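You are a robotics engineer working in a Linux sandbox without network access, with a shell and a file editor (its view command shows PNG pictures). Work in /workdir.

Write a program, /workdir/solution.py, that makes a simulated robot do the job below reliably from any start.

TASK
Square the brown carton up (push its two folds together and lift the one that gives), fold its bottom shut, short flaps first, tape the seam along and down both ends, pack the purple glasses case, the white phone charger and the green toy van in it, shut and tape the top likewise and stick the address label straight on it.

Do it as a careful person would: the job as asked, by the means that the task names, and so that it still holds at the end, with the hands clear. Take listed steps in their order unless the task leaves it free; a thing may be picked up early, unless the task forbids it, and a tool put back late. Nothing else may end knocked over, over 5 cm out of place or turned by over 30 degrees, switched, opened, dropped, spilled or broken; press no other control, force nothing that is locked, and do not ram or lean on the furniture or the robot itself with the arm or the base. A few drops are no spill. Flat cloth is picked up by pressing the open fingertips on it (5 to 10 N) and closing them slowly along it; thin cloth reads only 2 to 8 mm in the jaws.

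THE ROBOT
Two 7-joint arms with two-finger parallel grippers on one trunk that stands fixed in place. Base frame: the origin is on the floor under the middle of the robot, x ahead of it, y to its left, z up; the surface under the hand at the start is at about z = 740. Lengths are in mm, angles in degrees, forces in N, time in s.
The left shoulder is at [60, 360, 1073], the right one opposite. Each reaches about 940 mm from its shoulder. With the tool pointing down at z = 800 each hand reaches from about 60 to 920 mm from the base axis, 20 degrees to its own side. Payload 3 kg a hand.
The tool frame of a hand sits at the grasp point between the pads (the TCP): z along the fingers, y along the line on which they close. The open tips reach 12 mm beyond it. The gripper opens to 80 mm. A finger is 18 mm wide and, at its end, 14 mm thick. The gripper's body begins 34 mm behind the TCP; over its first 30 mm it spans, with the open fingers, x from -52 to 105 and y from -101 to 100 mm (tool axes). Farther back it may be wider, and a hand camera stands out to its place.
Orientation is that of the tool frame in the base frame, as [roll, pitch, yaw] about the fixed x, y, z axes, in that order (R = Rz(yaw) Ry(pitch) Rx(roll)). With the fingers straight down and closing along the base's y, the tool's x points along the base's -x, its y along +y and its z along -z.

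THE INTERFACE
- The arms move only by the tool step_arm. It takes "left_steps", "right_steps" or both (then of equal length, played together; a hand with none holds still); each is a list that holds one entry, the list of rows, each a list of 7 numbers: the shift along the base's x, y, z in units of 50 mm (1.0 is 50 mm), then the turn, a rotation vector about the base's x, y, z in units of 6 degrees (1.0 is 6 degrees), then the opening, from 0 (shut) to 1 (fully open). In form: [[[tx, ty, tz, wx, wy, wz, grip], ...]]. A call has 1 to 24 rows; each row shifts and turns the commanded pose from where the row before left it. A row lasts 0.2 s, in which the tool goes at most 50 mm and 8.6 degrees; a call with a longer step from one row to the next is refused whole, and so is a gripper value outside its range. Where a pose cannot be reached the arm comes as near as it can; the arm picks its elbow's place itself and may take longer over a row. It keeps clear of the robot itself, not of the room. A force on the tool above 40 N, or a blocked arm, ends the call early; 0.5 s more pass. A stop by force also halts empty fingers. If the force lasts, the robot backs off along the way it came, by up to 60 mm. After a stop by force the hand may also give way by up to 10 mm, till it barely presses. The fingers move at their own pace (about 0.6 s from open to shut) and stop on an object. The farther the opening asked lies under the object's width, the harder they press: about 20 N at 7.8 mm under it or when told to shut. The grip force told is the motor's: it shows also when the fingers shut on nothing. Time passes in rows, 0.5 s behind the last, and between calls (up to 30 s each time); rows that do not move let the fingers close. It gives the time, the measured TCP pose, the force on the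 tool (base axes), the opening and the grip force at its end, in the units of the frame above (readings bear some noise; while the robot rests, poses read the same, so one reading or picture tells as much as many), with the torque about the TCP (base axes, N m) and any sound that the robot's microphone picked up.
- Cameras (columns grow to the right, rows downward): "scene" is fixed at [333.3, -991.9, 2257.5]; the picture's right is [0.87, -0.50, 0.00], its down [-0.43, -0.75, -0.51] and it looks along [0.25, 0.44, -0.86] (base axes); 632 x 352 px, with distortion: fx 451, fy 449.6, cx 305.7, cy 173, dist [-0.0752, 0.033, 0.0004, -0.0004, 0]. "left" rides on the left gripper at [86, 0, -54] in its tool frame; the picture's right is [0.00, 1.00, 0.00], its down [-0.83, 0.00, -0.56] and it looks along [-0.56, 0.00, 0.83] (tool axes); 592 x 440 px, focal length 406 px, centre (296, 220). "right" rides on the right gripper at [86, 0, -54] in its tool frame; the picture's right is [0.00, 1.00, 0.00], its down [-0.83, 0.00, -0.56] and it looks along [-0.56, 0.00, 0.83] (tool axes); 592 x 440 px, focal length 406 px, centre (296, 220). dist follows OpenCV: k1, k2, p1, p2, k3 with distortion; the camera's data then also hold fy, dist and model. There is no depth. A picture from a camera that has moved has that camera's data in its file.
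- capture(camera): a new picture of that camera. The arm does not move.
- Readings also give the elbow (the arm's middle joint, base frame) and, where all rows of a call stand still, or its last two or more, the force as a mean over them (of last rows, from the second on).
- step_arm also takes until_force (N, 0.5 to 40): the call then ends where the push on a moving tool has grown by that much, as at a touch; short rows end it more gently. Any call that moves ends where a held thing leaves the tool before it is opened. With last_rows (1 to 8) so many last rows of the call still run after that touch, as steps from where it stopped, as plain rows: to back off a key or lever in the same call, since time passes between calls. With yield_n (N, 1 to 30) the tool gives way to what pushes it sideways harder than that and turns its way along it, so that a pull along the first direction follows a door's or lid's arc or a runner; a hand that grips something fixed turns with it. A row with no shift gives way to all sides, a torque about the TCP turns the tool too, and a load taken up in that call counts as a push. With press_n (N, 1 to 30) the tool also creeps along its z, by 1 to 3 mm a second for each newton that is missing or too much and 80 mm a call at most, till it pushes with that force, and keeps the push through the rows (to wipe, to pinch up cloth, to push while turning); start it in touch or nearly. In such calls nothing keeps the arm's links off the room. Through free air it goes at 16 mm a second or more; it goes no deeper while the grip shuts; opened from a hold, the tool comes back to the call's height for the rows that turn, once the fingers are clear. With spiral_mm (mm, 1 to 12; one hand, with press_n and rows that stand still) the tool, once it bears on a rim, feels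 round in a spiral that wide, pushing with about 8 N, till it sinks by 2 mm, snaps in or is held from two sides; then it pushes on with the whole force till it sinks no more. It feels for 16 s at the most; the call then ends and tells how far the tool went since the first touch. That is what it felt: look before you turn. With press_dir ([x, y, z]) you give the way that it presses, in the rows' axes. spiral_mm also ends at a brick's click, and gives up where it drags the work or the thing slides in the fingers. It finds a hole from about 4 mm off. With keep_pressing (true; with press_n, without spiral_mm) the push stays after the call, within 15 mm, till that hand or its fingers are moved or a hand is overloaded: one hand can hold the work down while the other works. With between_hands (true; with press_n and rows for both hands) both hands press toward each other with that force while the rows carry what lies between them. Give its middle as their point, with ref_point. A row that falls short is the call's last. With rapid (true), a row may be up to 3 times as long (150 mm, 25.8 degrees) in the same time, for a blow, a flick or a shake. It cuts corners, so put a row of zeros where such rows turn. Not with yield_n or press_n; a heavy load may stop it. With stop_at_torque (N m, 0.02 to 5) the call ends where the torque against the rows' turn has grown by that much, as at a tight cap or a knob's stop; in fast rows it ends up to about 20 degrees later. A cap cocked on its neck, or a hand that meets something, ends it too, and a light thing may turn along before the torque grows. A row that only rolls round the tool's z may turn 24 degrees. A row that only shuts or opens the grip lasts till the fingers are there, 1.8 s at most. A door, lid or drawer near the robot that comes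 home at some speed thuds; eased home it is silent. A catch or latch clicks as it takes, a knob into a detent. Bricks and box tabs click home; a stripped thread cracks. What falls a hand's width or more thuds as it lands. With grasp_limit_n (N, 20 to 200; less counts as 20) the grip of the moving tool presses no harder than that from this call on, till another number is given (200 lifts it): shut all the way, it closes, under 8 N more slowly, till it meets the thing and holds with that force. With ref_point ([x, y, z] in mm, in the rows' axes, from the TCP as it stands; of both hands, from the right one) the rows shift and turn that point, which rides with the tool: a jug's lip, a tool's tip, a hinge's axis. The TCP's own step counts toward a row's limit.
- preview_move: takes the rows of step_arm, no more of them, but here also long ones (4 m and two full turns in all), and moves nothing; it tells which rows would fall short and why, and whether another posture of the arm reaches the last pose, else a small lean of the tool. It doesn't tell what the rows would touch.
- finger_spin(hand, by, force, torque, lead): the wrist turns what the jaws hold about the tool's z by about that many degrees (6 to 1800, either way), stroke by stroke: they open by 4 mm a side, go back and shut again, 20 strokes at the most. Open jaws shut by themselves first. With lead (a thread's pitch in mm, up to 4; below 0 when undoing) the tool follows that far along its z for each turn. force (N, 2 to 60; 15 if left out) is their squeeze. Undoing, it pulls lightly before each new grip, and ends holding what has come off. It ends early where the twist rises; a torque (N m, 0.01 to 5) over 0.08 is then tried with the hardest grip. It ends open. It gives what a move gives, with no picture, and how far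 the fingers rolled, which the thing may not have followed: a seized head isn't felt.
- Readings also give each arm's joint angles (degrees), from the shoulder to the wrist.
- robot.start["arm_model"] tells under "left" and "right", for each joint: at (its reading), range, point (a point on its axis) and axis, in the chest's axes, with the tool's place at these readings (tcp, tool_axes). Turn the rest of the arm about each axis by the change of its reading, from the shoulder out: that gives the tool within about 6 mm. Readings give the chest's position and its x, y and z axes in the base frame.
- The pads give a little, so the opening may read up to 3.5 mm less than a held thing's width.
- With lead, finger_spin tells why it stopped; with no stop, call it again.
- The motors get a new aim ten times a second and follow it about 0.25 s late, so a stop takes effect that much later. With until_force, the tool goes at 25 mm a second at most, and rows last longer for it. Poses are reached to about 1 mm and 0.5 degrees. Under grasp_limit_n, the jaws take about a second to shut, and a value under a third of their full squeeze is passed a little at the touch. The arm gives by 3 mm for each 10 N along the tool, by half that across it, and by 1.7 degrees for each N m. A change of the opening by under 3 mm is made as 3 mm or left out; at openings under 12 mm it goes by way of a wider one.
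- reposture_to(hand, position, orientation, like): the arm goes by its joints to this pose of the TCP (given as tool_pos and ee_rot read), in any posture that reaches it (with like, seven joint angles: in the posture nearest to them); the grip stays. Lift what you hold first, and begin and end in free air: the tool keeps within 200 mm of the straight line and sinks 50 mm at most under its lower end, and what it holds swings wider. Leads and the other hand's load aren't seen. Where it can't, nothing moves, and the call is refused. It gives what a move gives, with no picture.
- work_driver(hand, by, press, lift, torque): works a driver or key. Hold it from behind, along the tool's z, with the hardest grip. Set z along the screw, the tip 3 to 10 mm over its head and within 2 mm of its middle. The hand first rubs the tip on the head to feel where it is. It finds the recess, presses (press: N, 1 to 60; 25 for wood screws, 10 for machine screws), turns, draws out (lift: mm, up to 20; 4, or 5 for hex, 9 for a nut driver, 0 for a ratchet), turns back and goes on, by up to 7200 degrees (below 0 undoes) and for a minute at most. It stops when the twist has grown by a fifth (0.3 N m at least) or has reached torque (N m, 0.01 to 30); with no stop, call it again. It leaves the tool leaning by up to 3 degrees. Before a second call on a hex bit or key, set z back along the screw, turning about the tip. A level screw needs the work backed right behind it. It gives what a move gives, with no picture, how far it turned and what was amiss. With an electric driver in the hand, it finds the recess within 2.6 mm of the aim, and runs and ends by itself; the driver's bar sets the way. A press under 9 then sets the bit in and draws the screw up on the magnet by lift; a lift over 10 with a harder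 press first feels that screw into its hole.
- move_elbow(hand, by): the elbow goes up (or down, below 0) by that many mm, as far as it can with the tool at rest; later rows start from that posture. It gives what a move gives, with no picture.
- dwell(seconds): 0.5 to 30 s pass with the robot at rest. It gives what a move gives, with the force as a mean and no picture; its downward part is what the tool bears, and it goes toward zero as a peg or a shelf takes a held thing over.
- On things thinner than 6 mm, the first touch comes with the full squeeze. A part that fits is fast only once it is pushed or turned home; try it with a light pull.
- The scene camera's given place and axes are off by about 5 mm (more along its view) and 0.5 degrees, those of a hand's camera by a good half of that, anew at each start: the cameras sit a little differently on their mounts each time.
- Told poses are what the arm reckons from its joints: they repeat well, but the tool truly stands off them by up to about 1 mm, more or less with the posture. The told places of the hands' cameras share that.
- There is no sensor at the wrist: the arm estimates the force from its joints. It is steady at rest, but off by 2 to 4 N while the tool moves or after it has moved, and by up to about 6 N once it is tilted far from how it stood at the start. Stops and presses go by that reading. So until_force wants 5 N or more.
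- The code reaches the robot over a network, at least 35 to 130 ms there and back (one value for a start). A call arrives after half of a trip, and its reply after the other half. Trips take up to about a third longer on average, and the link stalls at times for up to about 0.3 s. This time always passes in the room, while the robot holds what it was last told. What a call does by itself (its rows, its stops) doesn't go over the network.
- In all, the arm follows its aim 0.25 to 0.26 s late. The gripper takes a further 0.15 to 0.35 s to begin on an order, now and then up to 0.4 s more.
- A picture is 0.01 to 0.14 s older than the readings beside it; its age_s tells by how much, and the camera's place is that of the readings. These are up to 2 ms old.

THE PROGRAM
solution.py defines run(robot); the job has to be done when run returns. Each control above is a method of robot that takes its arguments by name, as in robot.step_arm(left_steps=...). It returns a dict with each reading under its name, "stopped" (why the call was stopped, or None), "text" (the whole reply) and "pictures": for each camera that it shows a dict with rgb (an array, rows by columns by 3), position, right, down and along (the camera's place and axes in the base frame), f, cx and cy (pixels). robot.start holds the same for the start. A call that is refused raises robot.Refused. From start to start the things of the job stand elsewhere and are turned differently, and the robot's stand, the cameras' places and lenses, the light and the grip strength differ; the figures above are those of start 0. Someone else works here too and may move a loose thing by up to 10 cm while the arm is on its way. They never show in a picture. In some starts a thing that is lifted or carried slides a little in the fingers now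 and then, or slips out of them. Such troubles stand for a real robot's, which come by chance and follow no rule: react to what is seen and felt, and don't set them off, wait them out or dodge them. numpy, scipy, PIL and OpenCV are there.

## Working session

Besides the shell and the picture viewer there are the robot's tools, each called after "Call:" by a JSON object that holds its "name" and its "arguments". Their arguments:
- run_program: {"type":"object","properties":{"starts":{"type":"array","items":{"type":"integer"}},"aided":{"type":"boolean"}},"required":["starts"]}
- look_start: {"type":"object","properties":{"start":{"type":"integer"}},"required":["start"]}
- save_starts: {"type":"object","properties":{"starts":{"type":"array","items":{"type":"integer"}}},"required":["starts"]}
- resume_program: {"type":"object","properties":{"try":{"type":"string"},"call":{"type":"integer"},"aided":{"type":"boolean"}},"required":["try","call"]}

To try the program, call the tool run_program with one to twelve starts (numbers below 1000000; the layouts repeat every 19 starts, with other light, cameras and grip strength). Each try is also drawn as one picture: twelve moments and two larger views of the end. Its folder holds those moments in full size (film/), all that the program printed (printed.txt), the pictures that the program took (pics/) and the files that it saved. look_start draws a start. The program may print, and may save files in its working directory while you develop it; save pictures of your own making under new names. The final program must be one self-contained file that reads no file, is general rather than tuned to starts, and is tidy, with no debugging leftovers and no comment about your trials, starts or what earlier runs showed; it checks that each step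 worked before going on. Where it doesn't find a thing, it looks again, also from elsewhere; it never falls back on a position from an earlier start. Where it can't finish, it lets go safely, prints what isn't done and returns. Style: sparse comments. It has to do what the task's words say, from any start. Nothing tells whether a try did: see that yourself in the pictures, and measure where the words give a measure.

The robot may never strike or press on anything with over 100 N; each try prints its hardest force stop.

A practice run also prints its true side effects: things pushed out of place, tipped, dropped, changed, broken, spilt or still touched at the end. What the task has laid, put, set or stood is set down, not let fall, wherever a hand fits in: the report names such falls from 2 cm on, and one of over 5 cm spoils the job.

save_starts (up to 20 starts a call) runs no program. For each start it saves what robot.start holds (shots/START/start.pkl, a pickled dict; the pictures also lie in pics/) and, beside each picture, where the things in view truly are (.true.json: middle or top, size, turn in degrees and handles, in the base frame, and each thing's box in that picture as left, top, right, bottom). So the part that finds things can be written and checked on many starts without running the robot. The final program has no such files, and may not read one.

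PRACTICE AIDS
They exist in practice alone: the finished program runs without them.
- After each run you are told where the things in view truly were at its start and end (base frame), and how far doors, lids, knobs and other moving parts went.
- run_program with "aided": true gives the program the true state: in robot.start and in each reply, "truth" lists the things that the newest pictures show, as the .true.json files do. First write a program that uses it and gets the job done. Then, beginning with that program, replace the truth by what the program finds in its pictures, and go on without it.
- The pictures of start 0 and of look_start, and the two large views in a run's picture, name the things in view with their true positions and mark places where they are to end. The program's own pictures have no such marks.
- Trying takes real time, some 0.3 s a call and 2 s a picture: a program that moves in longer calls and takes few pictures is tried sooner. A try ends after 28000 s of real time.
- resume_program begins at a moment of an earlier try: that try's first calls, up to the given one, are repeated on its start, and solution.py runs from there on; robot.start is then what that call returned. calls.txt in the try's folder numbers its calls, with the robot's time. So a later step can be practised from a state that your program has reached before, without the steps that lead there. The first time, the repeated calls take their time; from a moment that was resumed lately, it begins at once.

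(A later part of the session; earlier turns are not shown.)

```bash
cd /workdir && cat src/dbg.py src/mk.py dev/lg dev/mm.py dev/x_tails.py dev/fake.py dev/fk.sh; ls runs; ls runs/046*; cat dev/guns.json dev/left.json
```

```text
# ==== DEV ONLY ====
import pickle, json, sys, base64, traceback, builtins, time
np.set_printoptions(precision=1, suppress=True, linewidth=200)
JOINTS = False
DBG = {'calls': 0, 'truth': {}, 'pics': 0}
def log(*a):
    with open('log.txt', 'a') as f: builtins.print(*a, file=f)
class Spy:
    def __init__(s, r): s._r = r; s.start = r.start; s.Refused = r.Refused; s._t(r.start)
    def _t(s, o):
        t = o.get('truth') or []
        if isinstance(t, dict): t = t['things']
        if t: DBG['truth'] = {x['name']: x for x in t}
        DBG['last'] = o
    def __getattr__(s, n):
        def f(**k):
            DBG['calls'] += 1
            o = getattr(s._r, n)(**k); s._t(o)
            if n == 'capture':
                p = o['pictures'][k['camera']]; name = 'v%03d%s' % (DBG['calls'], k['camera'][0])
                cv2.imwrite(name + '.png', p['rgb'][..., ::-1])
                json.dump({**{a: np.asarray(v).tolist() for a, v in p.items() if a != 'rgb'}, 'truth': DBG['truth']}, open(name + '.json', 'w'))
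            elif n in ('step_arm', 'reposture_to'):
                fr = sys._getframe(1)
                while isinstance(fr.f_locals.get('self'), Arms): fr = fr.f_back
                odd = [l for l in o['text'].split('\n') if l and not l.startswith(('left_', 'right_', 'right j', 'left j', 'chest', 'clock', 'stops so far'))]
                hs = ' '.join('%s %s F%s g%.0f' % (h[0].upper(), ','.join('%.0f' % x for x in o[h + '_tool_pos']), ','.join('%.0f' % x for x in o[h + '_ft_force']), o[h + '_finger_gap']) + (' q' + ','.join('%.0f' % x for x in o[h + '_joint angles']) if JOINTS else '') for h in HANDS if h + '_steps' in k or k.get('hand') == h)
                log('%d t%.0f %s:%d' % (DBG['calls'], o['clock'], fr.f_code.co_name, fr.f_lineno - JOBLINE), hs, angles(), ' '.join(odd)[:150])
            return o
        return f
def angles():
    T = DBG['truth']; s = ' '.join(''.join(w[0] for w in n.split()[2:]) + '%.0f' % t['now'] for n, t in sorted(T.items()) if 'now' in t and (abs(t['now']) > 2.5 and ('flap' in n or 'left wall' in n) and not ('bottom' in n and abs(t['now'] - 90) < 2) and not ('wall' in n and abs(t['now'] - 89) < 2)))
    return '|' + s + ' ' + carton()
def carton():
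    T = DBG['truth']
    for e in ('bottom', 'top'):
        for a, b in (('front', 'back'), ('left', 'right')):
            A_, B_ = T.get(f'brown carton {a} {e} flap'), T.get(f'brown carton {b} {e} flap')
            if A_ and B_:
                c = (vec(A_['pivot']) + vec(B_['pivot'])) / 2
                return '@%.0f,%.0f,%.0f %s%.0f' % (*c, e[0] + a[0], wrap(heading(A_['axis']), 180))
    return ''
TRUE = {'glasses case': 'purple glasses case', 'charger': 'white phone charger', 'toy van': 'green toy van', 'label': 'address label', 'tape gun': 'red tape gun'}
_search = Shape.search
def search(self, views, table, near=None):
    t0 = time.process_time(); s, q = _search(self, views, table, near); t = DBG['truth'].get(TRUE.get(self.name))
    log('   see', self.name, '%.2f' % s, q, 'true', (t['centre'], t['yaw'], t.get('tilt')) if t else angles(), '%.1fs' % (time.process_time() - t0))
    return s, q
Shape.search = search
def run(robot):
    robot = Spy(robot); job = Job(robot); steps = job.steps(); first = 0
    if STATES:
        key = min(STATES, key=lambda k: np.abs(vec(k) - np.r_[robot.start['clock'], robot.start['left_tool_pos'], robot.start['right_tool_pos']]).sum())
        st = pickle.loads(base64.b64decode(STATES[key])); first = st.pop('next'); DBG['calls'] = st.pop('calls')
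        job.arms.aim, job.arms.grip = st.pop('aim'), st.pop('grip')
        st['holding'] = {h: next(x for x in (*ITEMS, GUN, LABEL, BOTTOM_UP) if x.name == n) for h, n in st['holding'].items()}
        job.__dict__.update(st)
    names = [s.__name__ for _, s in steps]
    if isinstance(first, str): first = names.index(first)
    for i in range(first, len(steps)):
        log('==', names[i])
        try:
            steps[i][1]()
        except Exception as why:
            log('FAILED', traceback.format_exc()[-700:] if not isinstance(why, Trouble) else why); builtins.print('FAILED', names[i], why)
            for c in ('scene', 'left', 'right'): robot.capture(camera=c)
            if LETGO: job.let_go()
            return
        if SHOTS: robot.capture(camera='scene')
        st = {k: v for k, v in job.__dict__.items() if k not in ('robot', 'arms')}
        st.update(holding={h: x.name for h, x in job.holding.items()}, aim=job.arms.aim, grip=job.arms.grip, next=names[i + 1] if i + 1 < len(names) else len(names), calls=DBG['calls'])
        o = job.arms.now
        pickle.dump(((o['clock'], *o['left_tool_pos'], *o['right_tool_pos']), st), open(f'st_{names[i]}.pkl', 'wb'))
        log('== done', names[i], 'call', DBG['calls'], 'site', job.site, 'edge', job.near_edge)
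        if names[i] == STOP: return
    builtins.print('ALL DONE')
"""mk.py final | mk.py dev [stop=NAME] [from=RUNGLOB:STAGE] [shots] [letgo]"""
import sys,glob,pickle,base64,py_compile
P=['p1_base','p2_vision','p3_plan','p4_job']
parts=[open(f'/workdir/src/{p}.py').read() for p in P]; s=''.join(parts)
if sys.argv[1]=='dev':
    o=dict((a.split('=')+[1])[:2] for a in sys.argv[2:]); ST={}
    if 'from' in o:
        g,n=o['from'].split(':')
        for f in sorted(glob.glob(f'/workdir/runs/{g}*/st_{n}.pkl')):
            k,st=pickle.load(open(f,'rb')); ST[k]=base64.b64encode(pickle.dumps(st)).decode(); print(f,'call',st['calls'])
        assert ST
    s+=f"\nSTATES={ST!r}\nSTOP={o.get('stop')!r}\nSHOTS={'shots' in o}\nLETGO={'letgo' in o}\nJOBLINE={sum(p.count(chr(10)) for p in parts[:3])}\n"+open('/workdir/src/dbg.py').read()
    if 'extra' in o: s+=open(o['extra']).read()
open('/workdir/solution.py','w').write(s); py_compile.compile('/workdir/solution.py',doraise=True)
#!/usr/bin/env python3
"""lg RUNGLOB [stage[,stage]|-] [q]   ; '-' = summary only"""
import sys,glob,re
for d in sorted(glob.glob(f'/workdir/runs/{sys.argv[1]}*')):
    print('#',d.split('/')[-1]); L=open(d+'/log.txt').read().split('\n'); want=sys.argv[2].split(',') if sys.argv[2:] else None; cur=None; last=''
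    if want==['last']: want=[[l.split()[1] for l in L if l.startswith('== ') and 'done' not in l][-1]]
    for i,l in enumerate(L):
        if l.startswith('== ') and not l.startswith('== done'): cur=l.split()[1]
        if 'q' not in sys.argv[3:]: l=re.sub(r' q-?\d+(,-?\d+){6}','',l)
        l=re.sub(r'stopped in row (\d+) \((\w+) hand\): the force on the tool changed.*','TOUCH',l).replace('-0,','0,').replace('-0 ','0 ')
        if want==['-']:
            if l.startswith('FAILED') or 'stopped' in l or 'reach' in l: print(cur,l[:220])
            elif l.startswith('== done'): last+=' %s:%s'%(l.split()[2],l.split()[4])
            elif l.startswith('   see') and float(re.search(r' (-?\d\.\d\d) ',l)[1])<.78: print(cur,l[:150])
        elif want is None or cur in want: print(l[:210])
    if last: print(last)
import sys,glob,os
from PIL import Image,ImageDraw
# usage: mm.py cols scale glob...
os.path.exists("/workdir/pics/m.png") and os.remove("/workdir/pics/m.png")
cols=int(sys.argv[1]); sc=float(sys.argv[2]); fs=[]
for n in sys.argv[3:]: fs+=sorted(glob.glob(f'/workdir/runs/{n}.png'))
ims=[Image.open(f).convert('RGB') for f in fs]
w=int(max(i.width for i in ims)*sc); h=int(max(i.height for i in ims)*sc)
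M=Image.new('RGB',(w*cols,h*((len(ims)+cols-1)//cols)))
for j,(f,im) in enumerate(zip(fs,ims)):
    im=im.resize((int(im.width*sc),int(im.height*sc)),Image.LANCZOS); ImageDraw.Draw(im).text((3,3),f[14:-4].replace('start',''),fill=(255,255,0))
    M.paste(im,(w*(j%cols),h*(j//cols)))
M.save('/workdir/pics/m.png'); print(len(ims),M.size)

def peek(job, target, d, dist=230, h='right'):
    d = unit(d); cam = vec(target) - dist * d; right = unit(np.cross(d, Z)); dn = np.cross(d, right)
    for s in (1, -1):
        C = np.column_stack([s * right, s * dn, d]); R = C @ np.column_stack([(0, 1, 0), unit((-.83, 0, -.56)), unit((-.56, 0, .83))]).T
        if R[2, 2] < -.5 and s == 1 or s == -1: break
    p = cam - R @ vec(86, 0, -54); job.arms.travel(h, p, R, 80, 1100); job.robot.capture(camera=h)
_tb = Job.tape_bottom
def tape_bottom(self):
    _tb(self); c = at(self.pose['carton'], HIGH_RIM)
    peek(self, c + vec(-123, 0, -20), (.6, .25, -.75), 260)
    self.arms.travel('right', c + vec(0, -250, 230), down(-Y, 5), 80, 1150)
Job.tape_bottom = tape_bottom
_st = Job.spread_top
def spread_top(self):
    c = at(self.pose['carton'], TABLE)
    peek(self, c + vec(-123, 0, 30), (.6, .15, -.75), 330)
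    self.arms.travel('right', c + vec(-30, -250, 400), down(-Y, 5), 80, 1100)
    _st(self)
Job.spread_top = spread_top
import sys,pickle,json,glob,time,traceback
from scipy.spatial import cKDTree
for f in('p1_base','p2_vision','p3_plan','p4_job'): exec(compile(open(f'/workdir/src/{f}.py').read(),f,'exec'))
A=vec; Rot=Rotation
exec(open('/workdir/dev/kin.py').read())
exec(open('/workdir/dev/lay.py').read().split("if __name__")[0])
exec('NAMES'+open('/workdir/dev/t_vis.py').read().split("NAMES",1)[1].split("def err")[0])
np.set_printoptions(precision=0,suppress=True,linewidth=200)
S9=things(9); GUNS={7:None}
class Fake:
    class Refused(Exception): pass
    def __init__(s,n,ik):
        s.start=pickle.load(open(f'/workdir/shots/{n}/start.pkl','rb')); s.arm={h:Arm(s.start,h) for h in HANDS}; s.ik=ik
        s.q={h:s.arm[h].at for h in HANDS}; s.t=0; s.calls=0; s.pics=0; s.g={h:80 for h in HANDS}; s.msg={}
        s.P={h:(vec(s.start[h+'_tool_pos']),Rot.from_euler('xyz',s.start[h+'_ee_rot'],degrees=True).as_matrix()) for h in HANDS}
    def note(s,kind,v,txt):
        fr=sys._getframe(2)
        while isinstance(fr.f_locals.get('self'),Arms): fr=fr.f_back
        k=(s.stage,f'{fr.f_code.co_name}:{fr.f_lineno}',kind)
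        if k not in s.msg or v<s.msg[k][0]: s.msg[k]=(v,txt)
    def reposture_to(s,hand,position,orientation,like):
        s.P[hand]=vec(position),Rot.from_euler('xyz',orientation,degrees=True).as_matrix(); s.q[hand]=s.arm[hand].ik(*s.P[hand],like)[0]; return s.read()
    def step_arm(s,**k):
        s.calls+=1; rows={h:k[h+'_steps'][0] for h in HANDS if h+'_steps' in k}; n=len(list(rows.values())[0]); assert all(len(r)==n for r in rows.values()) and n<=24
        s.t+=.6
        for i in range(n):
            dt=.2
            for h,r in rows.items():
                r=vec(r[i]); assert np.linalg.norm(r[:3])<=1 and np.linalg.norm(r[3:6])<=1.43
                if 'until_force' in k: dt=max(dt,np.linalg.norm(r[:3])*2)
                p,R=s.P[h]; p=p+50*r[:3]; R=Rot.from_rotvec(np.radians(6*r[3:6])).as_matrix()@R; s.P[h]=p,R; s.g[h]=80*r[6]
                if s.ik:
                    s.q[h],e=s.arm[h].ik(p,R,s.q[h],it=10,center=6)
                    if e>2: s.q[h],e=s.arm[h].ik(p,R,s.q[h],it=30)
                    if e>2: s.note(h+' ik',-e,f'{p} q{s.q[h]}')
                rl=reach_left(h,p,R)
                if rl<2.5: s.note(h+' reach',rl,f'{p}')
            H={h:hand_points(*s.P[h],s.g[h]) for h in HANDS}
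            if np.linalg.norm(s.P['left'][0]-s.P['right'][0])<400:
                d=cKDTree(H['left']).query(H['right'])[0].min()
                if d<32: s.note('hands',d,f"{s.P['left'][0]} {s.P['right'][0]}")
            for h in rows:
                if H[h][:,2].min()<741: s.note(h+' table',H[h][:,2].min()-740,'')
                for name,q in s.job.others().items():
                    if name=='tape gun' and (s.job.holding.get('right') is GUN or 'tape' in s.stage and h=='right'): continue
                    if h=='left' and ('pack' in s.stage or 'room' in s.stage) and name!='label' or name=='label' and 'label' in s.stage: continue
                    c=clearance(H[h],{name:q})
                    if c<6: s.note(h+' '+name,c,f'{s.P[h][0]}')
            s.t+=dt
        return s.read()
    def read(s):
        o={'stopped':None,'text':'heard rip snap','clock':s.t}
        for h in HANDS: o.update({h+'_tool_pos':s.P[h][0],h+'_ee_rot':Rot.from_matrix(s.P[h][1]).as_euler('xyz',degrees=True),h+'_finger_gap':s.g[h],h+'_ft_force':[0,SIDE[h]*10*(abs(s.P[h][0][1]-s.job.site[1])<103 if s.job.site is not None else 0),0]})
        return o
LEFT=json.load(open('/workdir/dev/left.json'))
GUNPOS=json.load(open('/workdir/dev/guns.json'))
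def play(n,ik=True):
    T=things(n); r=Fake(n,ik); job=r.job=Job(r)
    if 'red tape gun' not in T and str(n) in GUNPOS: T['red tape gun']=dict(centre=GUNPOS[str(n)][:2]+[769],yaw=GUNPOS[str(n)][2])
    c=tpose(T,LYING)
    if 'red tape gun' not in T: T['red tape gun']=dict(centre=at(c,769)+vec(14+(c[2]+90)*-1,-326,0),yaw=5)
    edge=590 if n==14 else 541
    class V:
        def table(s): return vec([edge,-800],[edge,LEFT[n]],[1200,-800],[1200,LEFT[n]])
    def view(h): r.pics+=1; return V()
    job.view=view; job.holds=lambda h,w:True
    def find(shape,views,among=()):
        if shape.name not in job.pose: job.pose[shape.name]=tpose(T,shape)
        for it,e in zip(ITEMS,(-1,1,0)):
            if shape is it.shape and job.arms.p('left')[2]>LOW_RIM+FLAP+85 and 'pack' in r.stage and abs(job.arms.p('left')[1]-job.site[1])<30: job.pose[shape.name]=job.site+vec(88*e,0,0)
        job.pose[shape.name]=job.pose[shape.name].copy(); return True
    job.find=find; out=[]
    for it,e in zip(ITEMS,(-1,1,0)): it.shape.fit=lambda v,q,e=e:(.8,job.site+vec(88*e,0,0))
    for name,step in job.steps():
        r.stage=name; t0=r.t; before={k:v.copy() for k,v in job.pose.items()}
        try: step()
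        except Trouble as why: print('  TROUBLE',name,why); break
        out.append(round(r.t-t0))
        if name=='make room': print('  parked',{k:v for k,v in job.pose.items() if not np.allclose(v,before[k])})
        if name=='open the carton': print('  carton',before['carton'],'->',job.pose['carton'],'site',job.site)
    print('  times',out,round(r.t),'calls',r.calls,'pics',r.pics)
    for k,(v,t) in r.msg.items(): print('  ',*k,'%.0f'%v,t)
for n in sys.argv[1:]:
    if n!='noik': print('layout',n); play(int(n),'noik' not in sys.argv)
cd /workdir; (python3 dev/fake.py noik 0 1 2 3 4 5 6 7 8 9 > /tmp/f1 &  python3 dev/fake.py noik 10 11 12 13 14 15 16 17 18 > /tmp/f2; wait); cat /tmp/f1 /tmp/f2 | grep -v -e " hands " -e "left table" -e " reach 2" -e times
002_start9
003_start9
004_start9
005_start9
006_start2
007_start2
008_start2
009_start2
010_start2
011_start2
012_start2
013_start2
014_start2
015_start9
016_start9
017_start9
018_start9
019_start9
020_start9
021_start9
022_start9
023_start9
024_start9
025_start9
026_start9
027_start9
028_start9
029_start9
030_start9
031_start9
032_start9
033_start9
034_start9
035_start19
035_start22
035_start26
035_start32
035_start33
035_start35
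036_start11
036_start12
036_start5
037_start11
037_start12
037_start5
038_start13
038_start17
038_start9
039_start16
039_start17
039_start9
040_start9
041_start9
042_start9
043_start9
044_start9
045_start9
046_start9
calls.txt
film.png
log.txt
printed.txt
solution.py
st_fold_top.pkl
st_peel_label.pkl
st_stick_label.pkl
st_tape_top.pkl
v219l.json
v219l.png
v220r.json
v220r.png
v247s.json
v247s.png
v249l.json
v249l.png
v250r.json
v250r.png
v254r.json
v254r.png
v281s.json
v281s.png
v283l.json
v283l.png
v290s.json
v290s.png
v292r.json
v292r.png
v310l.json
v310l.png
v311r.json
v311r.png
v312s.json
v312s.png
{"7": [754.0, -643.0, 0.0], "3": [749.0, -596.0, 10.0], "16": [762.0, -644.0, -1.0], "0": [768.0, -618.0, -8.0], "13": [766.0, -590.0, 11.0], "14": [884.0, -493.0, 5.0]}[379, 380, 383, 380, 380, 382, 282, 380, 379, 379, 382, 432, 381, 430, 476, 330, 384, 282, 331]
```

```bash
cd /workdir && dev/lg 046 tape_top; dev/lg 040 tape_bottom; cat runs/046*/printed.txt | head -30
```

```text
# 046_start9
== tape_top
248 t530 look_from:42 L 611,21,1083 F-1,-1,1 g80 R 611,-280,1083 F1,0,1 g80 |btf52 ftf44 ltf89 rtf89 @638,-132,742 bf-1 
   see carton 0.91 [ 639.3 -130.9   -0.3   62.    45.4] true |btf52 ftf44 ltf89 rtf89 @638,-132,843 tf-1 0.1s
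251 t535 tape:420 L 560,-130,942 F-2,-1,2 g80 R 611,-409,1083 F1,0,1 g80 |btf52 ftf44 ltf89 rtf89 @638,-132,843 tf-1 
252 t537 tape:421 L 561,-131,856 F-4,0,13 g79 |btf90 ftf90 ltf90 rtf90 @638,-132,843 tf-1 
253 t541 look_from:42 R 702,-620,938 F1,-1,2 g80 |btf90 ftf90 ltf90 rtf90 @638,-132,843 tf-1 
   see tape gun 0.92 [ 779.8 -583.     9.1] true ([748.0, -598.0, 769.0], 10.0, 0) 0.0s
255 t543 take_gun:388 R 712,-621,828 F1,0,1 g50 |btf90 ftf90 ltf90 rtf90 @638,-132,843 tf-1 
256 t546 take_gun:389 R 712,-621,767 F0,0,1 g50 |btf90 ftf90 ltf90 rtf90 @638,-132,843 tf-1 
257 t548 take_gun:390 R 711,-621,768 F-1,-1,1 g22 |btf90 ftf90 ltf90 rtf90 @638,-132,843 tf-1 
258 t551 take_gun:393 R 711,-621,897 F0,-2,-4 g22 |btf90 ftf90 ltf90 rtf90 @638,-132,843 tf-1 
259 t556 tape:425 R 842,-202,984 F4,-1,-5 g22 |btf90 ftf90 ltf90 rtf90 @638,-132,843 tf-1 
260 t558 tape:425 R 843,-132,966 F3,0,-6 g22 |btf90 ftf90 ltf90 rtf90 @638,-132,843 tf-1 
261 t559 tape:429 R 831,-131,964 F3,0,-6 g22 |btf90 ftf90 ltf90 rtf90 @638,-132,843 tf-1 
262 t562 tape:430 R 821,-132,984 F11,-1,-6 g22 |btf90 ftf90 ltf90 rtf90 @638,-132,843 tf-1 heard: rip, snap, rip
263 t565 tape:436 R 806,-132,1038 F5,-1,-5 g22 |btf90 ftf90 ltf90 rtf90 @638,-132,843 tf-1 heard: rip
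264 t568 tape:437 R 761,-131,1042 F5,1,0 g22 |btf90 ftf90 ltf90 rtf90 @638,-132,843 tf-1 heard: rip
265 t570 tape:438 R 717,-132,1042 F5,0,5 g22 |btf90 ftf90 ltf90 rtf90 @638,-132,843 tf-1 heard: rip
266 t576 tape:441 L 640,-65,863 F-3,-2,-2 g80 |btf90 ftf90 ltf90 rtf90 @638,-132,843 tf-1 
267 t577 tape:443 L 641,-65,859 F-2,-3,12 g80 |btf90 ftf90 ltf90 rtf90 @638,-132,843 tf-1 
268 t582 tape:444 R 537,-131,996 F4,0,0 g22 |btf90 ftf90 ltf90 rtf90 @638,-132,843 tf-1 heard: rip, rip
269 t584 tape:444 R 503,-132,977 F4,0,0 g22 |btf90 ftf90 ltf90 rtf90 @638,-132,843 tf-1 
270 t587 tape:445 R 385,-130,978 F4,-1,-1 g22 |btf90 ftf90 ltf90 rtf90 @638,-132,843 tf-1 heard: rip, rip
271 t592 tape:446 R 337,-130,923 F4,0,-5 g22 |btf90 ftf90 ltf90 rtf90 @638,-132,843 tf-1 
272 t594 tape:448 R 342,-130,888 F-1,1,-6 g22 |btf90 ftf90 ltf90 rtf90 @641,-132,843 tf0 heard: rip, rip
273 t597 tape:450 R 378,-130,933 F1,-1,-6 g22 |btf90 ftf90 ltf90 rtf90 @641,-132,843 tf0 
274 t599 tape:455 R 335,-130,930 F4,0,-4 g22 |btf90 ftf90 ltf90 rtf90 @641,-132,843 tf0 
275 t602 tape:456 R 333,-390,1024 F4,0,-5 g22 |btf90 ftf90 ltf90 rtf90 @641,-132,843 tf0 heard: snap
276 t606 return_gun:402 R 710,-622,900 F1,0,-4 g22 |btf90 ftf90 ltf90 rtf90 @641,-132,843 tf0 
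277 t607 lower:98 R 710,-623,780 F0,-1,-2 g22 |btf90 ftf90 ltf90 rtf90 @641,-132,843 tf0 
278 t609 lower:99 R 711,-624,768 F-1,-1,-2 g22 |btf90 ftf90 ltf90 rtf90 @641,-132,843 tf0 TOUCH
279 t612 release:130 R 709,-623,898 F0,0,1 g50 |btf90 ftf90 ltf90 rtf90 @641,-132,843 tf0 
280 t614 tape:458 L 641,-15,908 F-3,-3,-5 g80 |btf90 ftf90 ltf90 rtf90 @641,-132,843 tf0 
== done tape_top call 281 site [ 640. -130.    0.] edge 535
# 040_start9
== tape_bottom
82 t182 look_from:42 L 611,20,1167 F-1,-1,0 g80 R 609,-281,1168 F2,1,3 g80 |bbf53 fbf46 lbf89 lw88 @640,-130,927 bf0 
   see carton 0.94 [ 640.4 -129.7   -0.3   54.3   46.2] true |bbf53 fbf46 lbf89 lw88 rbf89 @640,-130,927 bf0 0.1s
85 t185 tape:407 L 561,-128,1027 F-2,-2,-2 g80 R 610,-410,1168 F0,-1,1 g80 |bbf53 fbf46 lbf89 lw88 rbf89 @640,-130,927 bf0 
86 t188 tape:408 L 562,-129,941 F-1,-1,14 g79 |bbf90 fbf90 lbf90 lw88 rbf90 @640,-131,927 bf0 
87 t191 look_from:42 R 702,-620,940 F2,0,2 g80 |bbf90 fbf90 lbf90 lw88 rbf90 @640,-131,927 bf0 
   see tape gun 0.92 [ 779.6 -581.     9.6] true ([749.0, -596.0, 769.0], 10.0, 0) 0.0s
89 t193 take_gun:375 R 711,-620,829 F2,-1,1 g50 |bbf90 fbf90 lbf90 lw88 rbf90 @640,-131,927 bf0 
90 t196 take_gun:376 R 711,-620,770 F1,-1,2 g50 |bbf90 fbf90 lbf90 lw88 rbf90 @640,-131,927 bf0 
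91 t198 take_gun:377 R 712,-620,770 F1,-1,2 g22 |bbf90 fbf90 lbf90 lw88 rbf90 @640,-130,927 bf0 
92 t200 take_gun:380 R 711,-621,900 F0,1,-3 g22 |bbf90 fbf90 lbf90 lw88 rbf90 @640,-130,927 bf0 
93 t206 tape:412 R 844,-201,1070 F4,-1,-5 g22 |bbf90 fbf90 lbf90 lw88 rbf90 @640,-131,927 bf0 
94 t207 tape:412 R 844,-131,1051 F4,-1,-5 g22 |bbf90 fbf90 lbf90 lw88 rbf90 @640,-131,927 bf0 
95 t209 tape:415 R 828,-131,1049 F5,1,-4 g22 |bbf90 fbf90 lbf90 lw88 rbf90 @640,-131,927 bf0 
96 t213 tape:416 R 809,-130,1122 F4,0,-5 g22 |bbf90 fbf90 lbf90 lw88 rbf90 @640,-131,927 bf0 
97 t216 tape:417 R 762,-130,1126 F5,-1,2 g22 |bbf90 fbf90 lbf90 lw88 rbf90 @640,-131,927 bf0 heard: rip
98 t218 tape:418 R 718,-130,1127 F5,-1,5 g22 |bbf90 fbf90 lbf90 lw88 rbf90 @640,-131,927 bf0 heard: rip
99 t224 tape:423 L 642,-65,947 F-3,-2,-2 g80 |bbf90 fbf90 lbf90 lw88 rbf90 @640,-130,927 bf0 
100 t225 tape:425 L 642,-65,943 F-5,0,12 g80 |bbf90 fbf90 lbf90 lw88 rbf90 @640,-131,927 bf0 
101 t230 tape:426 R 539,-131,1080 F5,0,2 g22 |bbf90 fbf90 lbf90 lw88 rbf90 @640,-131,927 bf0 heard: rip
102 t232 tape:426 R 504,-131,1061 F5,-1,1 g22 |bbf90 fbf90 lbf90 lw88 rbf90 @640,-131,927 bf0 heard: rip
103 t235 tape:427 R 386,-130,1061 F3,-1,1 g22 |bbf90 fbf90 lbf90 lw88 rbf90 @640,-131,927 bf0 heard: rip, rip
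104 t240 tape:428 R 339,-131,1007 F3,0,-5 g22 |bbf90 fbf90 lbf90 lw88 rbf90 @640,-131,927 bf0 
105 t242 tape:430 R 343,-130,971 F0,-2,-5 g22 |bbf90 fbf90 lbf90 lw88 rbf90 @642,-130,927 bf1 heard: rip, rip
106 t245 tape:432 R 379,-130,1017 F0,0,-5 g22 |bbf90 fbf90 lbf90 lw88 rbf90 @643,-130,927 bf1 
107 t247 tape:432 R 412,-131,1044 F0,0,-5 g22 |bbf90 fbf90 lbf90 lw88 rbf90 @643,-130,927 bf1 heard: snap
108 t249 tape:437 R 370,-131,1040 F3,-2,-6 g22 |bbf90 fbf90 lbf90 lw88 rbf90 @643,-130,927 bf1 
109 t252 tape:438 R 334,-391,1109 F4,-2,-5 g22 |bbf90 fbf90 lbf90 lw88 rbf90 @642,-130,927 bf1 
110 t256 return_gun:389 R 710,-621,898 F1,0,-3 g22 |bbf90 fbf90 lbf90 lw88 rbf90 @642,-130,927 bf1 
111 t257 lower:98 R 710,-622,780 F0,-1,-2 g22 |bbf90 fbf90 lbf90 lw88 rbf90 @642,-130,927 bf1 
112 t259 lower:99 R 711,-622,770 F1,1,-2 g22 |bbf90 fbf90 lbf90 lw88 rbf90 @642,-130,927 bf1 TOUCH
113 t262 release:130 R 709,-623,899 F0,0,0 g50 |bbf90 fbf90 lbf90 lw88 rbf90 @642,-130,927 bf1 
114 t264 tape:440 L 644,-15,992 F-2,-2,-3 g80 |bbf90 fbf90 lbf90 lw88 rbf90 @642,-130,927 bf1 
115 t268 peek:729 R 444,-158,1056 F1,-1,2 g80 |bbf90 fbf90 lbf90 lw88 rbf90 @642,-130,927 bf1 
117 t271 tape_bottom:734 R 640,-378,1153 F1,1,2 g80 |bbf90 fbf90 lbf90 lw88 rbf90 @642,-130,927 bf1 
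== done tape_bottom call 118 site [ 640. -130.    0.] edge 535
ALL DONE
```

```bash
cd /workdir && for r in 041 042 043; do dev/lg $r | head -60; done; sed -n 1,12p runs/046*/calls.txt | cut -c1-300
```

```text
# 041_start9
== turn_over
119 t273 turn_over:727 L 601,61,1099 F-2,0,-1 g80 |bbf90 fbf90 lbf90 lw88 rbf90 @642,-130,927 bf1 
120 t276 turn_over:728 R 779,-198,1010 F0,0,1 g80 |bbf90 fbf90 lbf90 lw88 rbf90 @642,-130,927 bf1 
122 t279 turn_over:740 R 699,-299,1100 F1,0,1 g80 |bbf90 fbf90 lbf90 lw88 rbf90 @642,-130,927 bf1 
123 t281 turn_over:741 L 641,-12,858 F-2,-2,-3 g80 R 642,-246,859 F3,1,1 g80 |bbf90 fbf90 lbf90 lw88 rbf90 @642,-130,927 bf1 
VARIANT 110 0 35 5
124 t282 turn_over:745 L 641,-11,857 F-3,-2,-3 g80 R 642,-247,858 F4,1,1 g80 |bbf90 fbf90 lbf90 lw88 rbf90 @642,-130,927 bf1 
125 t284 turn_over:746 L 643,-26,857 F-3,7,-3 g80 R 643,-234,858 F4,-11,-1 g80 |bbf90 fbf90 lbf90 lw88 rbf90 @642,-130,927 bf1 
126 t285 turn_over:747 L 644,-26,878 F-2,8,-3 g80 R 643,-233,878 F4,-11,-2 g80 |bbf90 fbf90 lbf90 lw88 rbf90 @642,-130,927 bf1 
127 t288 turn_over:748 L 644,-26,878 F-1,8,-4 g80 R 643,-233,878 F4,-9,-2 g80 |bbf90 fbf90 lbf90 lw88 rbf90 @642,-130,927 bf1 
128 t290 turn_over:749 L 642,-11,870 F-1,-4,-3 g80 R 642,-247,871 F3,1,1 g80 |bbf90 fbf90 lbf90 lw88 rbf90 @642,-130,927 bf1 
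VARIANT 110 0 35 12
129 t290 turn_over:745 L 641,-11,858 F-1,-2,-2 g80 R 642,-247,858 F3,0,1 g80 |bbf90 fbf90 lbf90 lw88 rbf90 @642,-130,927 bf1 
130 t292 turn_over:746 L 646,-26,857 F-2,19,-2 g80 R 645,-233,859 F4,-21,0 g80 |bbf90 fbf90 lbf90 lw88 rbf90 @642,-130,927 bf1 
131 t294 turn_over:747 L 646,-26,877 F-1,20,-3 g80 R 645,-234,879 F4,-22,0 g80 |bbf90 fbf90 lbf90 lw88 rbf90 @642,-130,927 bf1 
132 t296 turn_over:748 L 646,-26,877 F-1,20,-3 g80 R 645,-234,879 F4,-22,0 g80 |bbf90 fbf90 lbf90 lw88 rbf90 @642,-130,927 bf1 
133 t299 turn_over:749 L 642,-11,870 F-2,-3,-3 g80 R 642,-247,870 F2,0,0 g80 |bbf90 fbf90 lbf90 lw88 rbf90 @642,-129,927 bf1 
VARIANT 135 0 20 8
134 t300 turn_over:745 L 642,-12,879 F-1,-3,-3 g80 R 642,-246,880 F3,0,-1 g80 |bbf90 fbf90 lbf90 lw88 rbf90 @642,-129,927 bf1 
135 t301 turn_over:746 L 645,-26,878 F-2,11,-3 g80 R 643,-233,880 F4,-15,0 g80 |bbf90 fbf90 lbf90 lw88 rbf90 @642,-130,927 bf1 
136 t303 turn_over:747 L 644,-26,897 F-2,12,-4 g80 R 644,-233,900 F4,-15,-1 g80 |bbf90 fbf90 lbf90 lw88 rbf90 @642,-130,927 bf1 
137 t305 turn_over:748 L 644,-26,897 F-2,11,-4 g80 R 644,-233,900 F4,-15,-1 g80 |bbf90 fbf90 lbf90 lw88 rbf90 @642,-130,927 bf1 
138 t308 turn_over:749 L 641,-12,891 F0,-4,-4 g80 R 642,-247,891 F3,0,0 g80 |bbf90 fbf90 lbf90 lw88 rbf90 @642,-129,927 bf1 
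VARIANT 150 0 0 8
139 t309 turn_over:745 L 642,-14,890 F-2,-5,-2 g80 R 642,-245,890 F4,0,0 g80 |bbf90 fbf90 lbf90 lw88 rbf90 @642,-129,927 bf1 
140 t311 turn_over:746 L 644,-29,890 F-3,11,1 g80 R 644,-231,890 F4,-16,3 g80 |bbf90 fbf90 lbf90 lw88 rbf90 @644,-130,927 bf1 
141 t312 turn_over:747 L 644,-29,907 F-3,12,-4 g80 R 644,-231,909 F5,-17,-1 g80 |bbf90 fbf90 lbf90 lw88 rbf90 @644,-130,946 bf1 
142 t315 turn_over:748 L 644,-29,907 F-3,12,-4 g80 R 644,-231,909 F5,-17,-1 g80 |bbf90 fbf90 lbf90 lw88 rbf90 @644,-130,946 bf1 
143 t317 turn_over:749 L 642,-15,901 F-1,-5,-4 g80 R 643,-244,902 F2,-1,0 g80 |bbf90 fbf90 lbf90 lw88 rbf90 @644,-130,927 bf1 
VARIANT 140 90 0 8
144 t320 turn_over:745 L 642,-14,880 F0,-4,-3 g80 R 642,-244,881 F5,-1,0 g80 |bbf90 fbf90 lbf90 lw88 rbf90 @644,-130,927 bf1 
145 t322 turn_over:746 L 644,-29,880 F-3,13,-1 g80 R 644,-230,881 F4,-18,1 g80 |bbf90 fbf90 lbf90 lw88 rbf90 @646,-130,927 bf0 
146 t323 turn_over:747 L 644,-29,898 F-3,12,-5 g80 R 644,-230,899 F6,-16,-2 g80 |bbf90 fbf90 lbf90 lw88 rbf90 @646,-130,945 bf0 
147 t325 turn_over:748 L 644,-29,898 F-3,12,-4 g80 R 644,-230,899 F5,-17,-2 g80 |bbf90 fbf90 lbf90 lw88 rbf90 @646,-130,945 bf0 
148 t328 turn_over:749 L 642,-15,892 F-3,-5,-4 g80 R 642,-243,892 F5,0,0 g80 |bbf90 fbf90 lbf90 lw88 rbf90 @640,-129,927 bf-1 
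FAILED end

# 042_start9
== turn_over
119 t274 look_from:42 L 610,20,1167 F-2,0,1 g80 R 610,-278,1167 F0,-1,1 g80 |bbf90 fbf90 lbf90 lw88 rbf90 @642,-130,927 bf1 
   see carton 0.94 [ 642.5 -129.2    0.3   86.7   91.6] true |bbf90 fbf90 lbf90 lw88 rbf90 @642,-130,927 bf1 0.1s
122 t277 tape:407 L 563,-130,1026 F-1,-1,1 g80 R 610,-408,1168 F0,1,2 g80 |bbf90 fbf90 lbf90 lw88 rbf90 @642,-130,927 bf1 
123 t280 tape:408 L 563,-131,940 F-4,2,13 g80 |bbf90 fbf90 lbf90 lw88 rbf90 @642,-132,927 bf1 
124 t283 look_from:42 R 701,-620,939 F1,-1,1 g80 |bbf90 fbf90 lbf90 lw88 rbf90 @642,-132,927 bf1 
   see tape gun 0.93 [ 779.4 -582.8    9.1] true ([748.0, -598.0, 769.0], 10.0, 0) 0.0s
126 t285 take_gun:375 R 710,-620,830 F0,-1,2 g50 |bbf90 fbf90 lbf90 lw88 rbf90 @642,-132,927 bf1 
127 t288 take_gun:376 R 710,-620,770 F1,-1,2 g50 |bbf90 fbf90 lbf90 lw88 rbf90 @642,-132,927 bf1 
128 t290 take_gun:377 R 710,-620,770 F-1,1,3 g22 |bbf90 fbf90 lbf90 lw88 rbf90 @642,-132,927 bf1 
129 t292 take_gun:380 R 710,-620,899 F2,0,-3 g22 |bbf90 fbf90 lbf90 lw88 rbf90 @642,-132,927 bf1 
130 t298 tape:412 R 845,-196,1070 F3,0,-5 g22 |bbf90 fbf90 lbf90 lw88 rbf90 @642,-132,927 bf1 
131 t299 tape:412 R 845,-128,1051 F3,0,-6 g22 |bbf90 fbf90 lbf90 lw88 rbf90 @642,-132,927 bf1 
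132 t300 tape:415 R 833,-128,1050 F5,-1,-6 g22 |bbf90 fbf90 lbf90 lw88 rbf90 @642,-132,927 bf1 
133 t302 tape:416 R 823,-128,1050 F10,-1,-5 g22 |bbf90 fbf90 lbf90 lw88 rbf90 @642,-132,927 bf1 
134 t303 tape:417 R 824,-128,1065 F8,0,-6 g22 |bbf90 fbf90 lbf90 lw88 rbf90 @642,-132,927 bf1 heard: rip
135 t305 tape:418 R 824,-128,1083 F9,0,-5 g22 |bbf90 fbf90 lbf90 lw88 rbf90 @642,-132,927 bf1 heard: rip
136 t307 tape:419 R 824,-128,1101 F7,-1,-5 g22 |bbf90 fbf90 lbf90 lw88 rbf90 @642,-132,927 bf1 heard: rip
137 t309 tape:420 R 808,-128,1123 F3,-1,-6 g22 |bbf90 fbf90 lbf90 lw88 rbf90 @642,-132,927 bf1 
138 t312 tape:421 R 763,-126,1127 F4,0,3 g22 |bbf90 fbf90 lbf90 lw88 rbf90 @642,-132,927 bf1 heard: rip
139 t314 tape:422 R 719,-127,1128 F4,0,6 g22 |bbf90 fbf90 lbf90 lw88 rbf90 @642,-132,927 bf1 heard: rip
140 t320 tape:427 L 643,-65,946 F-2,-3,-2 g80 |bbf90 fbf90 lbf90 lw88 rbf90 @642,-132,927 bf1 
141 t321 tape:429 L 642,-66,943 F-3,-1,13 g80 |bbf90 fbf90 lbf90 lw88 rbf90 @642,-132,927 bf1 
142 t326 tape:430 R 541,-127,1081 F4,0,2 g22 |bbf90 fbf90 lbf90 lw88 rbf90 @642,-132,927 bf1 heard: rip, rip
143 t328 tape:430 R 506,-127,1062 F4,-1,1 g22 |bbf90 fbf90 lbf90 lw88 rbf90 @642,-132,927 bf1 heard: rip
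144 t331 tape:431 R 387,-129,1062 F4,-1,0 g22 |bbf90 fbf90 lbf90 lw88 rbf90 @642,-132,927 bf1 heard: rip, rip
145 t336 tape:432 R 340,-128,1007 F4,-1,-5 g22 |bbf90 fbf90 lbf90 lw88 rbf90 @642,-132,927 bf1 
146 t338 tape:434 R 346,-128,972 F-3,-1,-4 g22 |bbf90 fbf90 lbf90 lw88 rbf90 @644,-131,927 bf1 heard: rip, rip
147 t341 tape:436 R 381,-128,1018 F1,0,-5 g22 |bbf90 fbf90 lbf90 lw88 rbf90 @644,-131,927 bf1 
148 t343 tape:436 R 414,-129,1044 F1,0,-4 g22 |bbf90 fbf90 lbf90 lw88 rbf90 @644,-131,927 bf1 heard: snap
149 t345 tape:441 R 371,-129,1042 F4,-1,-5 g22 |bbf90 fbf90 lbf90 lw88 rbf90 @644,-131,927 bf1 
150 t347 tape:442 R 338,-388,1110 F4,1,-5 g22 |bbf90 fbf90 lbf90 lw88 rbf90 @644,-131,927 bf1 
151 t352 return_gun:389 R 709,-617,900 F1,-1,-3 g22 |bbf90 fbf90 lbf90 lw88 rbf90 @644,-132,927 bf1 
152 t353 lower:98 R 710,-617,780 F0,0,-2 g22 |bbf90 fbf90 lbf90 lw88 rbf90 @644,-131,927 bf1 
153 t355 lower:99 R 709,-618,770 F1,0,-2 g22 |bbf90 fbf90 lbf90 lw88 rbf90 @644,-131,927 bf1 TOUCH
154 t358 release:130 R 710,-618,899 F1,-1,0 g50 |bbf90 fbf90 lbf90 lw88 rbf90 @644,-132,927 bf1 
155 t360 tape:444 L 643,-15,992 F-1,-3,-3 g80 |bbf90 fbf90 lbf90 lw88 rbf90 @644,-132,927 bf1 
156 t361 turn_over:732 L 600,60,1100 F0,-1,1 g80 |bbf90 fbf90 lbf90 lw88 rbf90 @644,-132,927 bf1 
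157 t367 turn_over:733 R 776,-220,1100 F0,1,0 g80 |bbf90 fbf90 lbf90 lw88 rbf90 @644,-132,927 bf1 
158 t368 turn_over:733 R 780,-199,1011 F0,0,1 g80 |bbf90 fbf90 lbf90 lw88 rbf90 @644,-132,927 bf1 
160 t371 look_from:42 L 613,21,1165 F-2,-1,1 g80 R 612,-279,1166 F0,0,0 g80 |bbf90 fbf90 lbf90 lw88 rbf90 @644,-132,927 bf1 
   see carton 0.94 [ 644.5 -130.1    1.    89.1   92.6] true |bbf90 fbf90 lbf90 lw88 rbf90 @644,-132,927 bf1 0.1s
163 t374 turn_over:744 L 643,-12,883 F-1,-3,-1 g80 R 646,-248,883 F5,1,0 g80 |bbf90 fbf90 lbf90 lw88 rbf90 @644,-132,927 bf1 
VARIANT 135 0 15 7
164 t376 turn_over:748 L 643,-14,877 F-1,-5,-3 g80 R 647,-248,878 F4,1,0 g80 |bbf90 fbf90 lbf90 lw88 rbf90 @644,-132,927 bf1 
165 t377 turn_over:750 L 646,-29,878 F-3,10,-2 g80 R 648,-234,878 F4,-13,1 g80 |bbf90 fbf90 lbf90 lw88 rbf90 @646,-132,927 bf1 
166 t379 turn_over:751 L 645,-29,892 F-4,10,-4 g80 R 648,-234,893 F6,-14,-2 g80 |bbf90 fbf90 lbf90 lw88 rbf90 @646,-132,941 bf1 
167 t380 turn_over:752 L 643,-13,880 F-3,-4,-4 g80 R 647,-248,881 F4,-1,0 g80 |bbf90 fbf90 lbf90 lw88 rbf90 @644,-130,927 bf1 
VARIANT 135 0 10 7
168 t382 turn_over:748 L 642,-15,875 F-2,-3,-3 g80 R 647,-247,878 F4,0,-1 g80 |bbf90 fbf90 lbf90 lw88 rbf90 @644,-130,927 bf1 
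169 t384 turn_over:750 L 645,-29,875 F-4,13,-2 g80 R 648,-233,877 F6,-14,0 g80 |bbf90 fbf90 lbf90 lw88 rbf90 @646,-132,927 bf1 
170 t385 turn_over:751 L 645,-30,889 F-3,10,-5 g80 R 648,-234,891 F6,-14,-3 g80 |bbf90 fbf90 lbf90 lw88 rbf90 @646,-132,941 bf1 
171 t387 turn_over:752 L 643,-14,878 F-2,-4,-3 g80 R 647,-247,880 F5,-1,-2 g80 |bbf90 fbf90 lbf90 lw88 rbf90 @645,-130,927 bf1 
VARIANT 135 0 5 7
172 t388 turn_over:748 L 643,-15,876 F-2,-4,-4 g80 R 647,-246,876 F4,0,-1 g80 |bbf90 fbf90 lbf90 lw88 rbf90 @645,-130,927 bf1 
173 t390 turn_over:750 L 646,-29,875 F-4,10,-2 g80 R 648,-232,876 F4,-14,2 g80 |bbf90 fbf90 lbf90 lw88 rbf90 @647,-131,927 bf1 
174 t391 turn_over:751 L 646,-30,889 F-3,9,-5 g80 R 648,-232,890 F5,-14,-1 g80 |bbf90 fbf90 lbf90 lw88 rbf90 @647,-132,941 bf1 
175 t393 turn_over:752 L 643,-15,877 F-2,-5,-4 g80 R 647,-247,878 F4,-1,-2 g80 |bbf90 fbf90 lbf90 lw88 rbf90 @646,-130,927 bf1 
VARIANT 150 90 0 -15
# 043_start9
== turn_over
119 t274 look_from:42 L 610,20,1166 F-2,-1,1 g80 R 610,-278,1166 F0,-1,1 g80 |bbf90 fbf90 lbf90 lw88 rbf90 @642,-130,927 bf1 
   see carton 0.94 [ 642.6 -129.2    0.    86.6   92. ] true |bbf90 fbf90 lbf90 lw88 rbf90 @642,-130,927 bf1 0.1s
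122 t277 turn_over:475 L 642,-16,854 F-1,-3,-4 g80 R 641,-242,853 F4,-1,0 g80 |bbf90 fbf90 lbf90 lw88 rbf90 @642,-130,927 bf1 
123 t279 turn_over:478 L 645,-27,854 F-2,10,-1 g80 R 642,-232,854 F2,-15,1 g80 |bbf90 fbf90 lbf90 lw88 rbf90 @644,-130,927 bf0 
124 t281 turn_over:480 L 645,-26,946 F-1,10,-4 g80 R 643,-231,946 F2,-15,-2 g80 |bbf90 fbf90 lbf90 lw88 rbf90 @644,-129,1018 bf0 
125 t286 turn_over:487 L 642,-28,943 F-2,11,-7 g80 R 641,-231,945 F6,-16,0 g80 |bbf90 fbf90 lbf90 lw88 rbf90 @708,-130,905 bf-2 
126 t289 turn_over:487 L 641,-28,946 F-4,10,-4 g80 R 641,-233,947 F7,-14,-1 g80 |bbf90 fbf90 lbf90 lw88 rbf90 @640,-130,868 bf-1 
127 t291 turn_over:489 L 641,-28,829 F-4,12,-4 g80 R 641,-233,830 F6,-13,1 g80 |bbf90 fbf90 lbf90 lw88 rbf90 @640,-130,751 bf-1 
128 t294 turn_over:490 L 640,-18,818 F-1,-5,-4 g80 R 639,-241,817 F4,0,1 g80 |bbf90 fbf90 lbf90 lw88 rbf90 @640,-130,742 bf-1 
129 t296 turn_over:491 L 641,82,1018 F-3,-4,-3 g80 R 640,-341,1018 F4,-1,0 g80 |bbf90 fbf90 lbf90 lw88 rbf90 @640,-130,742 bf-1 
130 t300 turn_over:492 L 610,130,1119 F-1,-1,1 g80 R 609,-388,1119 F-1,0,0 g80 |bbf90 fbf90 lw88 @640,-130,742 bf-1 
== done turn_over call 131 site [ 640. -130.    0.] edge 535
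== spread_top
132 t306 look_from:42 L 610,20,1165 F0,-1,1 g80 R 608,-278,1166 F0,-2,2 g80 |bbf90 fbf90 lw88 rbf90 @640,-130,742 bf-1 
133 t307 look_from:42 L 610,20,1165 F0,-1,0 g80 R 608,-278,1166 F0,-2,2 g80 |bbf90 fbf90 lw88 rbf90 @640,-130,742 bf-1 
   see carton 0.91 [ 641.3 -128.7   -0.1    1.9    2.4   -0.7   -0.2] true |bbf90 fbf90 lw88 rbf90 @640,-130,742 bf-1 0.1s
136 t310 spread_top:515 L 641,-66,920 F-1,-1,2 g0 R 640,-189,920 F2,0,3 g0 |bbf90 fbf90 lbf90 lw88 rbf90 @640,-130,742 bf-1 
137 t316 spread_top:516 L 641,-14,966 F0,-1,-1 g0 R 640,-242,967 F2,-1,1 g0 |bbf90 btf-44 fbf90 ftf-45 lbf90 lw88 rbf90 @639,-128,742 bf-1 
138 t317 spread_top:516 L 641,-14,978 F0,0,-2 g0 R 640,-242,979 F0,0,1 g0 |bbf90 btf-44 fbf90 ftf-45 lbf90 lw88 rbf90 @639,-128,742 bf-1 
139 t319 look_from:42 L 611,21,1166 F-2,1,1 g80 R 610,-277,1166 F0,0,0 g80 |bbf90 btf-44 fbf90 ftf-45 lw88 rbf90 @639,-128,742 bf-1 
   see carton 0.92 [ 639.3 -126.8    0.3  -45.1  -46.2   -1.4    0.4] true |bbf90 btf-44 fbf90 ftf-45 lw88 rbf90 @639,-128,742 bf-1 0.1s
== done spread_top call 142 site [ 640. -130.    0.] edge 535
== pack_charger
143 t322 look_from:42 L 580,184,896 F-1,0,2 g80 |bbf90 btf-44 ftf-45 lbf90 rbf90 @639,-128,746 bl-88 
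   see charger 0.96 [605.1 201.2  32.4] true ([598.0, 195.0, 754.0], 123.0, 0) 0.0s
145 t324 pick:117 L 583,188,820 F-1,-2,1 g68 |bbf90 btf-44 ftf-45 lbf90 rbf90 @639,-128,746 bl-88 
146 t325 pick:118 L 592,194,797 F-2,-1,2 g68 |bbf90 btf-44 ftf-45 lbf90 rbf90 @639,-128,746 bl-88 
147 t327 pick:118 L 605,202,766 F-2,-1,1 g68 |bbf90 btf-44 ftf-45 lbf90 rbf90 @639,-128,746 bl-88 
148 t330 pick:119 L 605,202,766 F-2,-1,1 g45 |bbf90 btf-44 ftf-45 lbf90 rbf90 @639,-128,746 bl-88 
149 t331 pick:122 L 585,189,815 F0,-2,1 g45 |bbf90 btf-44 ftf-45 lbf90 rbf90 @639,-128,746 bl-88 
150 t333 pack:531 L 585,189,985 F-2,-1,0 g45 |bbf90 btf-44 ftf-45 lw88 rbf90 @639,-128,843 tf-1 
151 t334 look_from:42 R 608,-406,1166 F1,0,1 g80 |bbf90 btf-44 ftf-45 lw88 rbf90 @639,-128,843 tf-1 
   see carton 0.91 [ 641.4 -127.9    0.7  -51.9  -46.9    1.5   -0.1] true |bbf90 btf-44 ftf-45 lw88 rbf90 @639,-128,843 tf-1 0.1s
153 t340 pack:535 L 631,-73,985 F-1,-1,-3 g45 |bbf90 btf-44 ftf-45 lbf90 lw88 rbf90 @639,-128,746 bl-88 
154 t342 pack:535 L 642,-138,985 F-1,-1,-2 g45 |bbf90 btf-44 fbf90 ftf-45 lbf90 lw88 @639,-128,742 bf-1 
155 t345 pack:539 L 643,-138,814 F-1,-1,-1 g45 |bbf90 btf-44 fbf90 ftf-45 lbf90 lw88 rbf90 @639,-128,742 bf-1 
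156 t346 pack:540 L 619,-138,793 F0,-1,0 g45 |bbf90 btf-44 fbf90 ftf-45 lbf90 lw88 rbf90 @639,-128,742 bf-1 
157 t347 lower:98 L 620,-138,784 F-1,-2,-2 g45 |bbf90 btf-44 fbf90 ftf-45 lbf90 lw88 rbf90 @639,-128,742 bf-1 
158 t348 lower:99 L 620,-138,774 F0,-2,-2 g45 |bbf90 btf-44 fbf90 ftf-45 lbf90 lw88 rbf90 @639,-128,742 bf-1 TOUCH
159 t350 release:130 L 624,-129,794 F-1,-1,-3 g68 |bbf90 btf-44 fbf90 ftf-45 lbf90 lw88 rbf90 @639,-128,742 bf-1 
160 t353 pack:545 L 656,-138,815 F-2,0,-2 g0 |bbf90 btf-44 fbf90 ftf-45 lbf90 lw88 rbf90 @639,-128,742 bf-1 
161 t354 pack:546 L 656,-139,773 F-2,0,0 g0 |bbf90 btf-44 fbf90 ftf-45 lbf90 lw88 rbf90 @640,-128,742 bf-1 
162 t359 pack:547 L 641,-139,785 F-2,-3,-1 g60 |bbf90 btf-44 fbf90 ftf-45 lbf90 lw88 rbf90 @634,-124,742 bf2 
163 t361 pack:548 L 641,-139,1014 F-2,-2,-1 g80 |bbf90 btf-44 fbf90 ftf-45 lbf90 lw88 @634,-124,742 bf2 
   see charger 0.78 [ 552.4 -131.2   90.3] true ([553.0, -130.0, 761.0], 1.0, 0) 0.1s
== done pack_charger call 165 site [ 640. -130.    0.] edge 535
== pack_van
166 t364 look_from:42 L 701,171,902 F-1,-2,-1 g80 |bbf90 btf-44 ftf-45 lbf90 lw88 rbf90 @634,-124,746 bl-86 
   see toy van 0.94 [699.1 144.8 260.5] true ([699.0, 145.0, 759.0], -99.0, 0) 0.0s
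168 t366 pick:117 L 704,170,826 F0,-3,-1 g60 |bbf90 btf-44 fbf90 ftf-45 lbf90 lw88 rbf90 @634,-124,742 bf2 
169 t367 pick:118 L 701,160,804 F-1,-2,-1 g60 |bbf90 btf-44 fbf90 ftf-45 lbf90 lw88 rbf90 @634,-124,742 bf2 
170 t369 pick:118 L 699,144,772 F-1,-1,0 g60 |bbf90 btf-44 fbf90 ftf-45 lbf90 lw88 rbf90 @634,-124,742 bf2 
171 t372 pick:119 L 699,145,772 F-1,-1,0 g35 |bbf90 btf-44 fbf90 ftf-45 lbf90 lw88 rbf90 @634,-124,742 bf2 
172 t373 pick:122 L 703,168,822 F-2,-2,-2 g35 |bbf90 btf-44 fbf90 ftf-45 lbf90 lw88 rbf90 @634,-124,742 bf2 
173 t374 pack:531 L 702,168,984 F-2,-2,-3 g35 |bbf90 btf-44 ftf-45 lbf90 lw88 rbf90 @634,-124,746 bl-86 
174 t376 look_from:42 R 611,-408,1164 F-1,0,3 g80 |bbf90 btf-44 ftf-45 lbf90 lw88 rbf90 @634,-124,746 bl-86 
   see carton 0.87 [ 637.4 -123.6    2.9  -47.4  -44.8    0.6   -3.2] true |bbf90 btf-44 ftf-45 lbf90 lw88 @634,-124,843 tf2 0.1s
176 t379 pack:535 L 638,-134,984 F-1,-2,-2 g35 |bbf90 btf-44 fbf90 ftf-45 lbf90 lw88 @634,-124,742 bf2 
1 2.0 s step_arm
2 2.1 s capture
3 2.3 s capture
4 3.4 s capture
5 6.5 s step_arm
6 6.6 s capture
7 8.3 s step_arm
8 9.9 s step_arm
9 12.0 s step_arm
10 14.2 s step_arm
11 15.6 s step_arm
12 19.3 s step_armException ignored on flushing sys.stdout:
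BrokenPipeError: [Errno 32] Broken pipe
```

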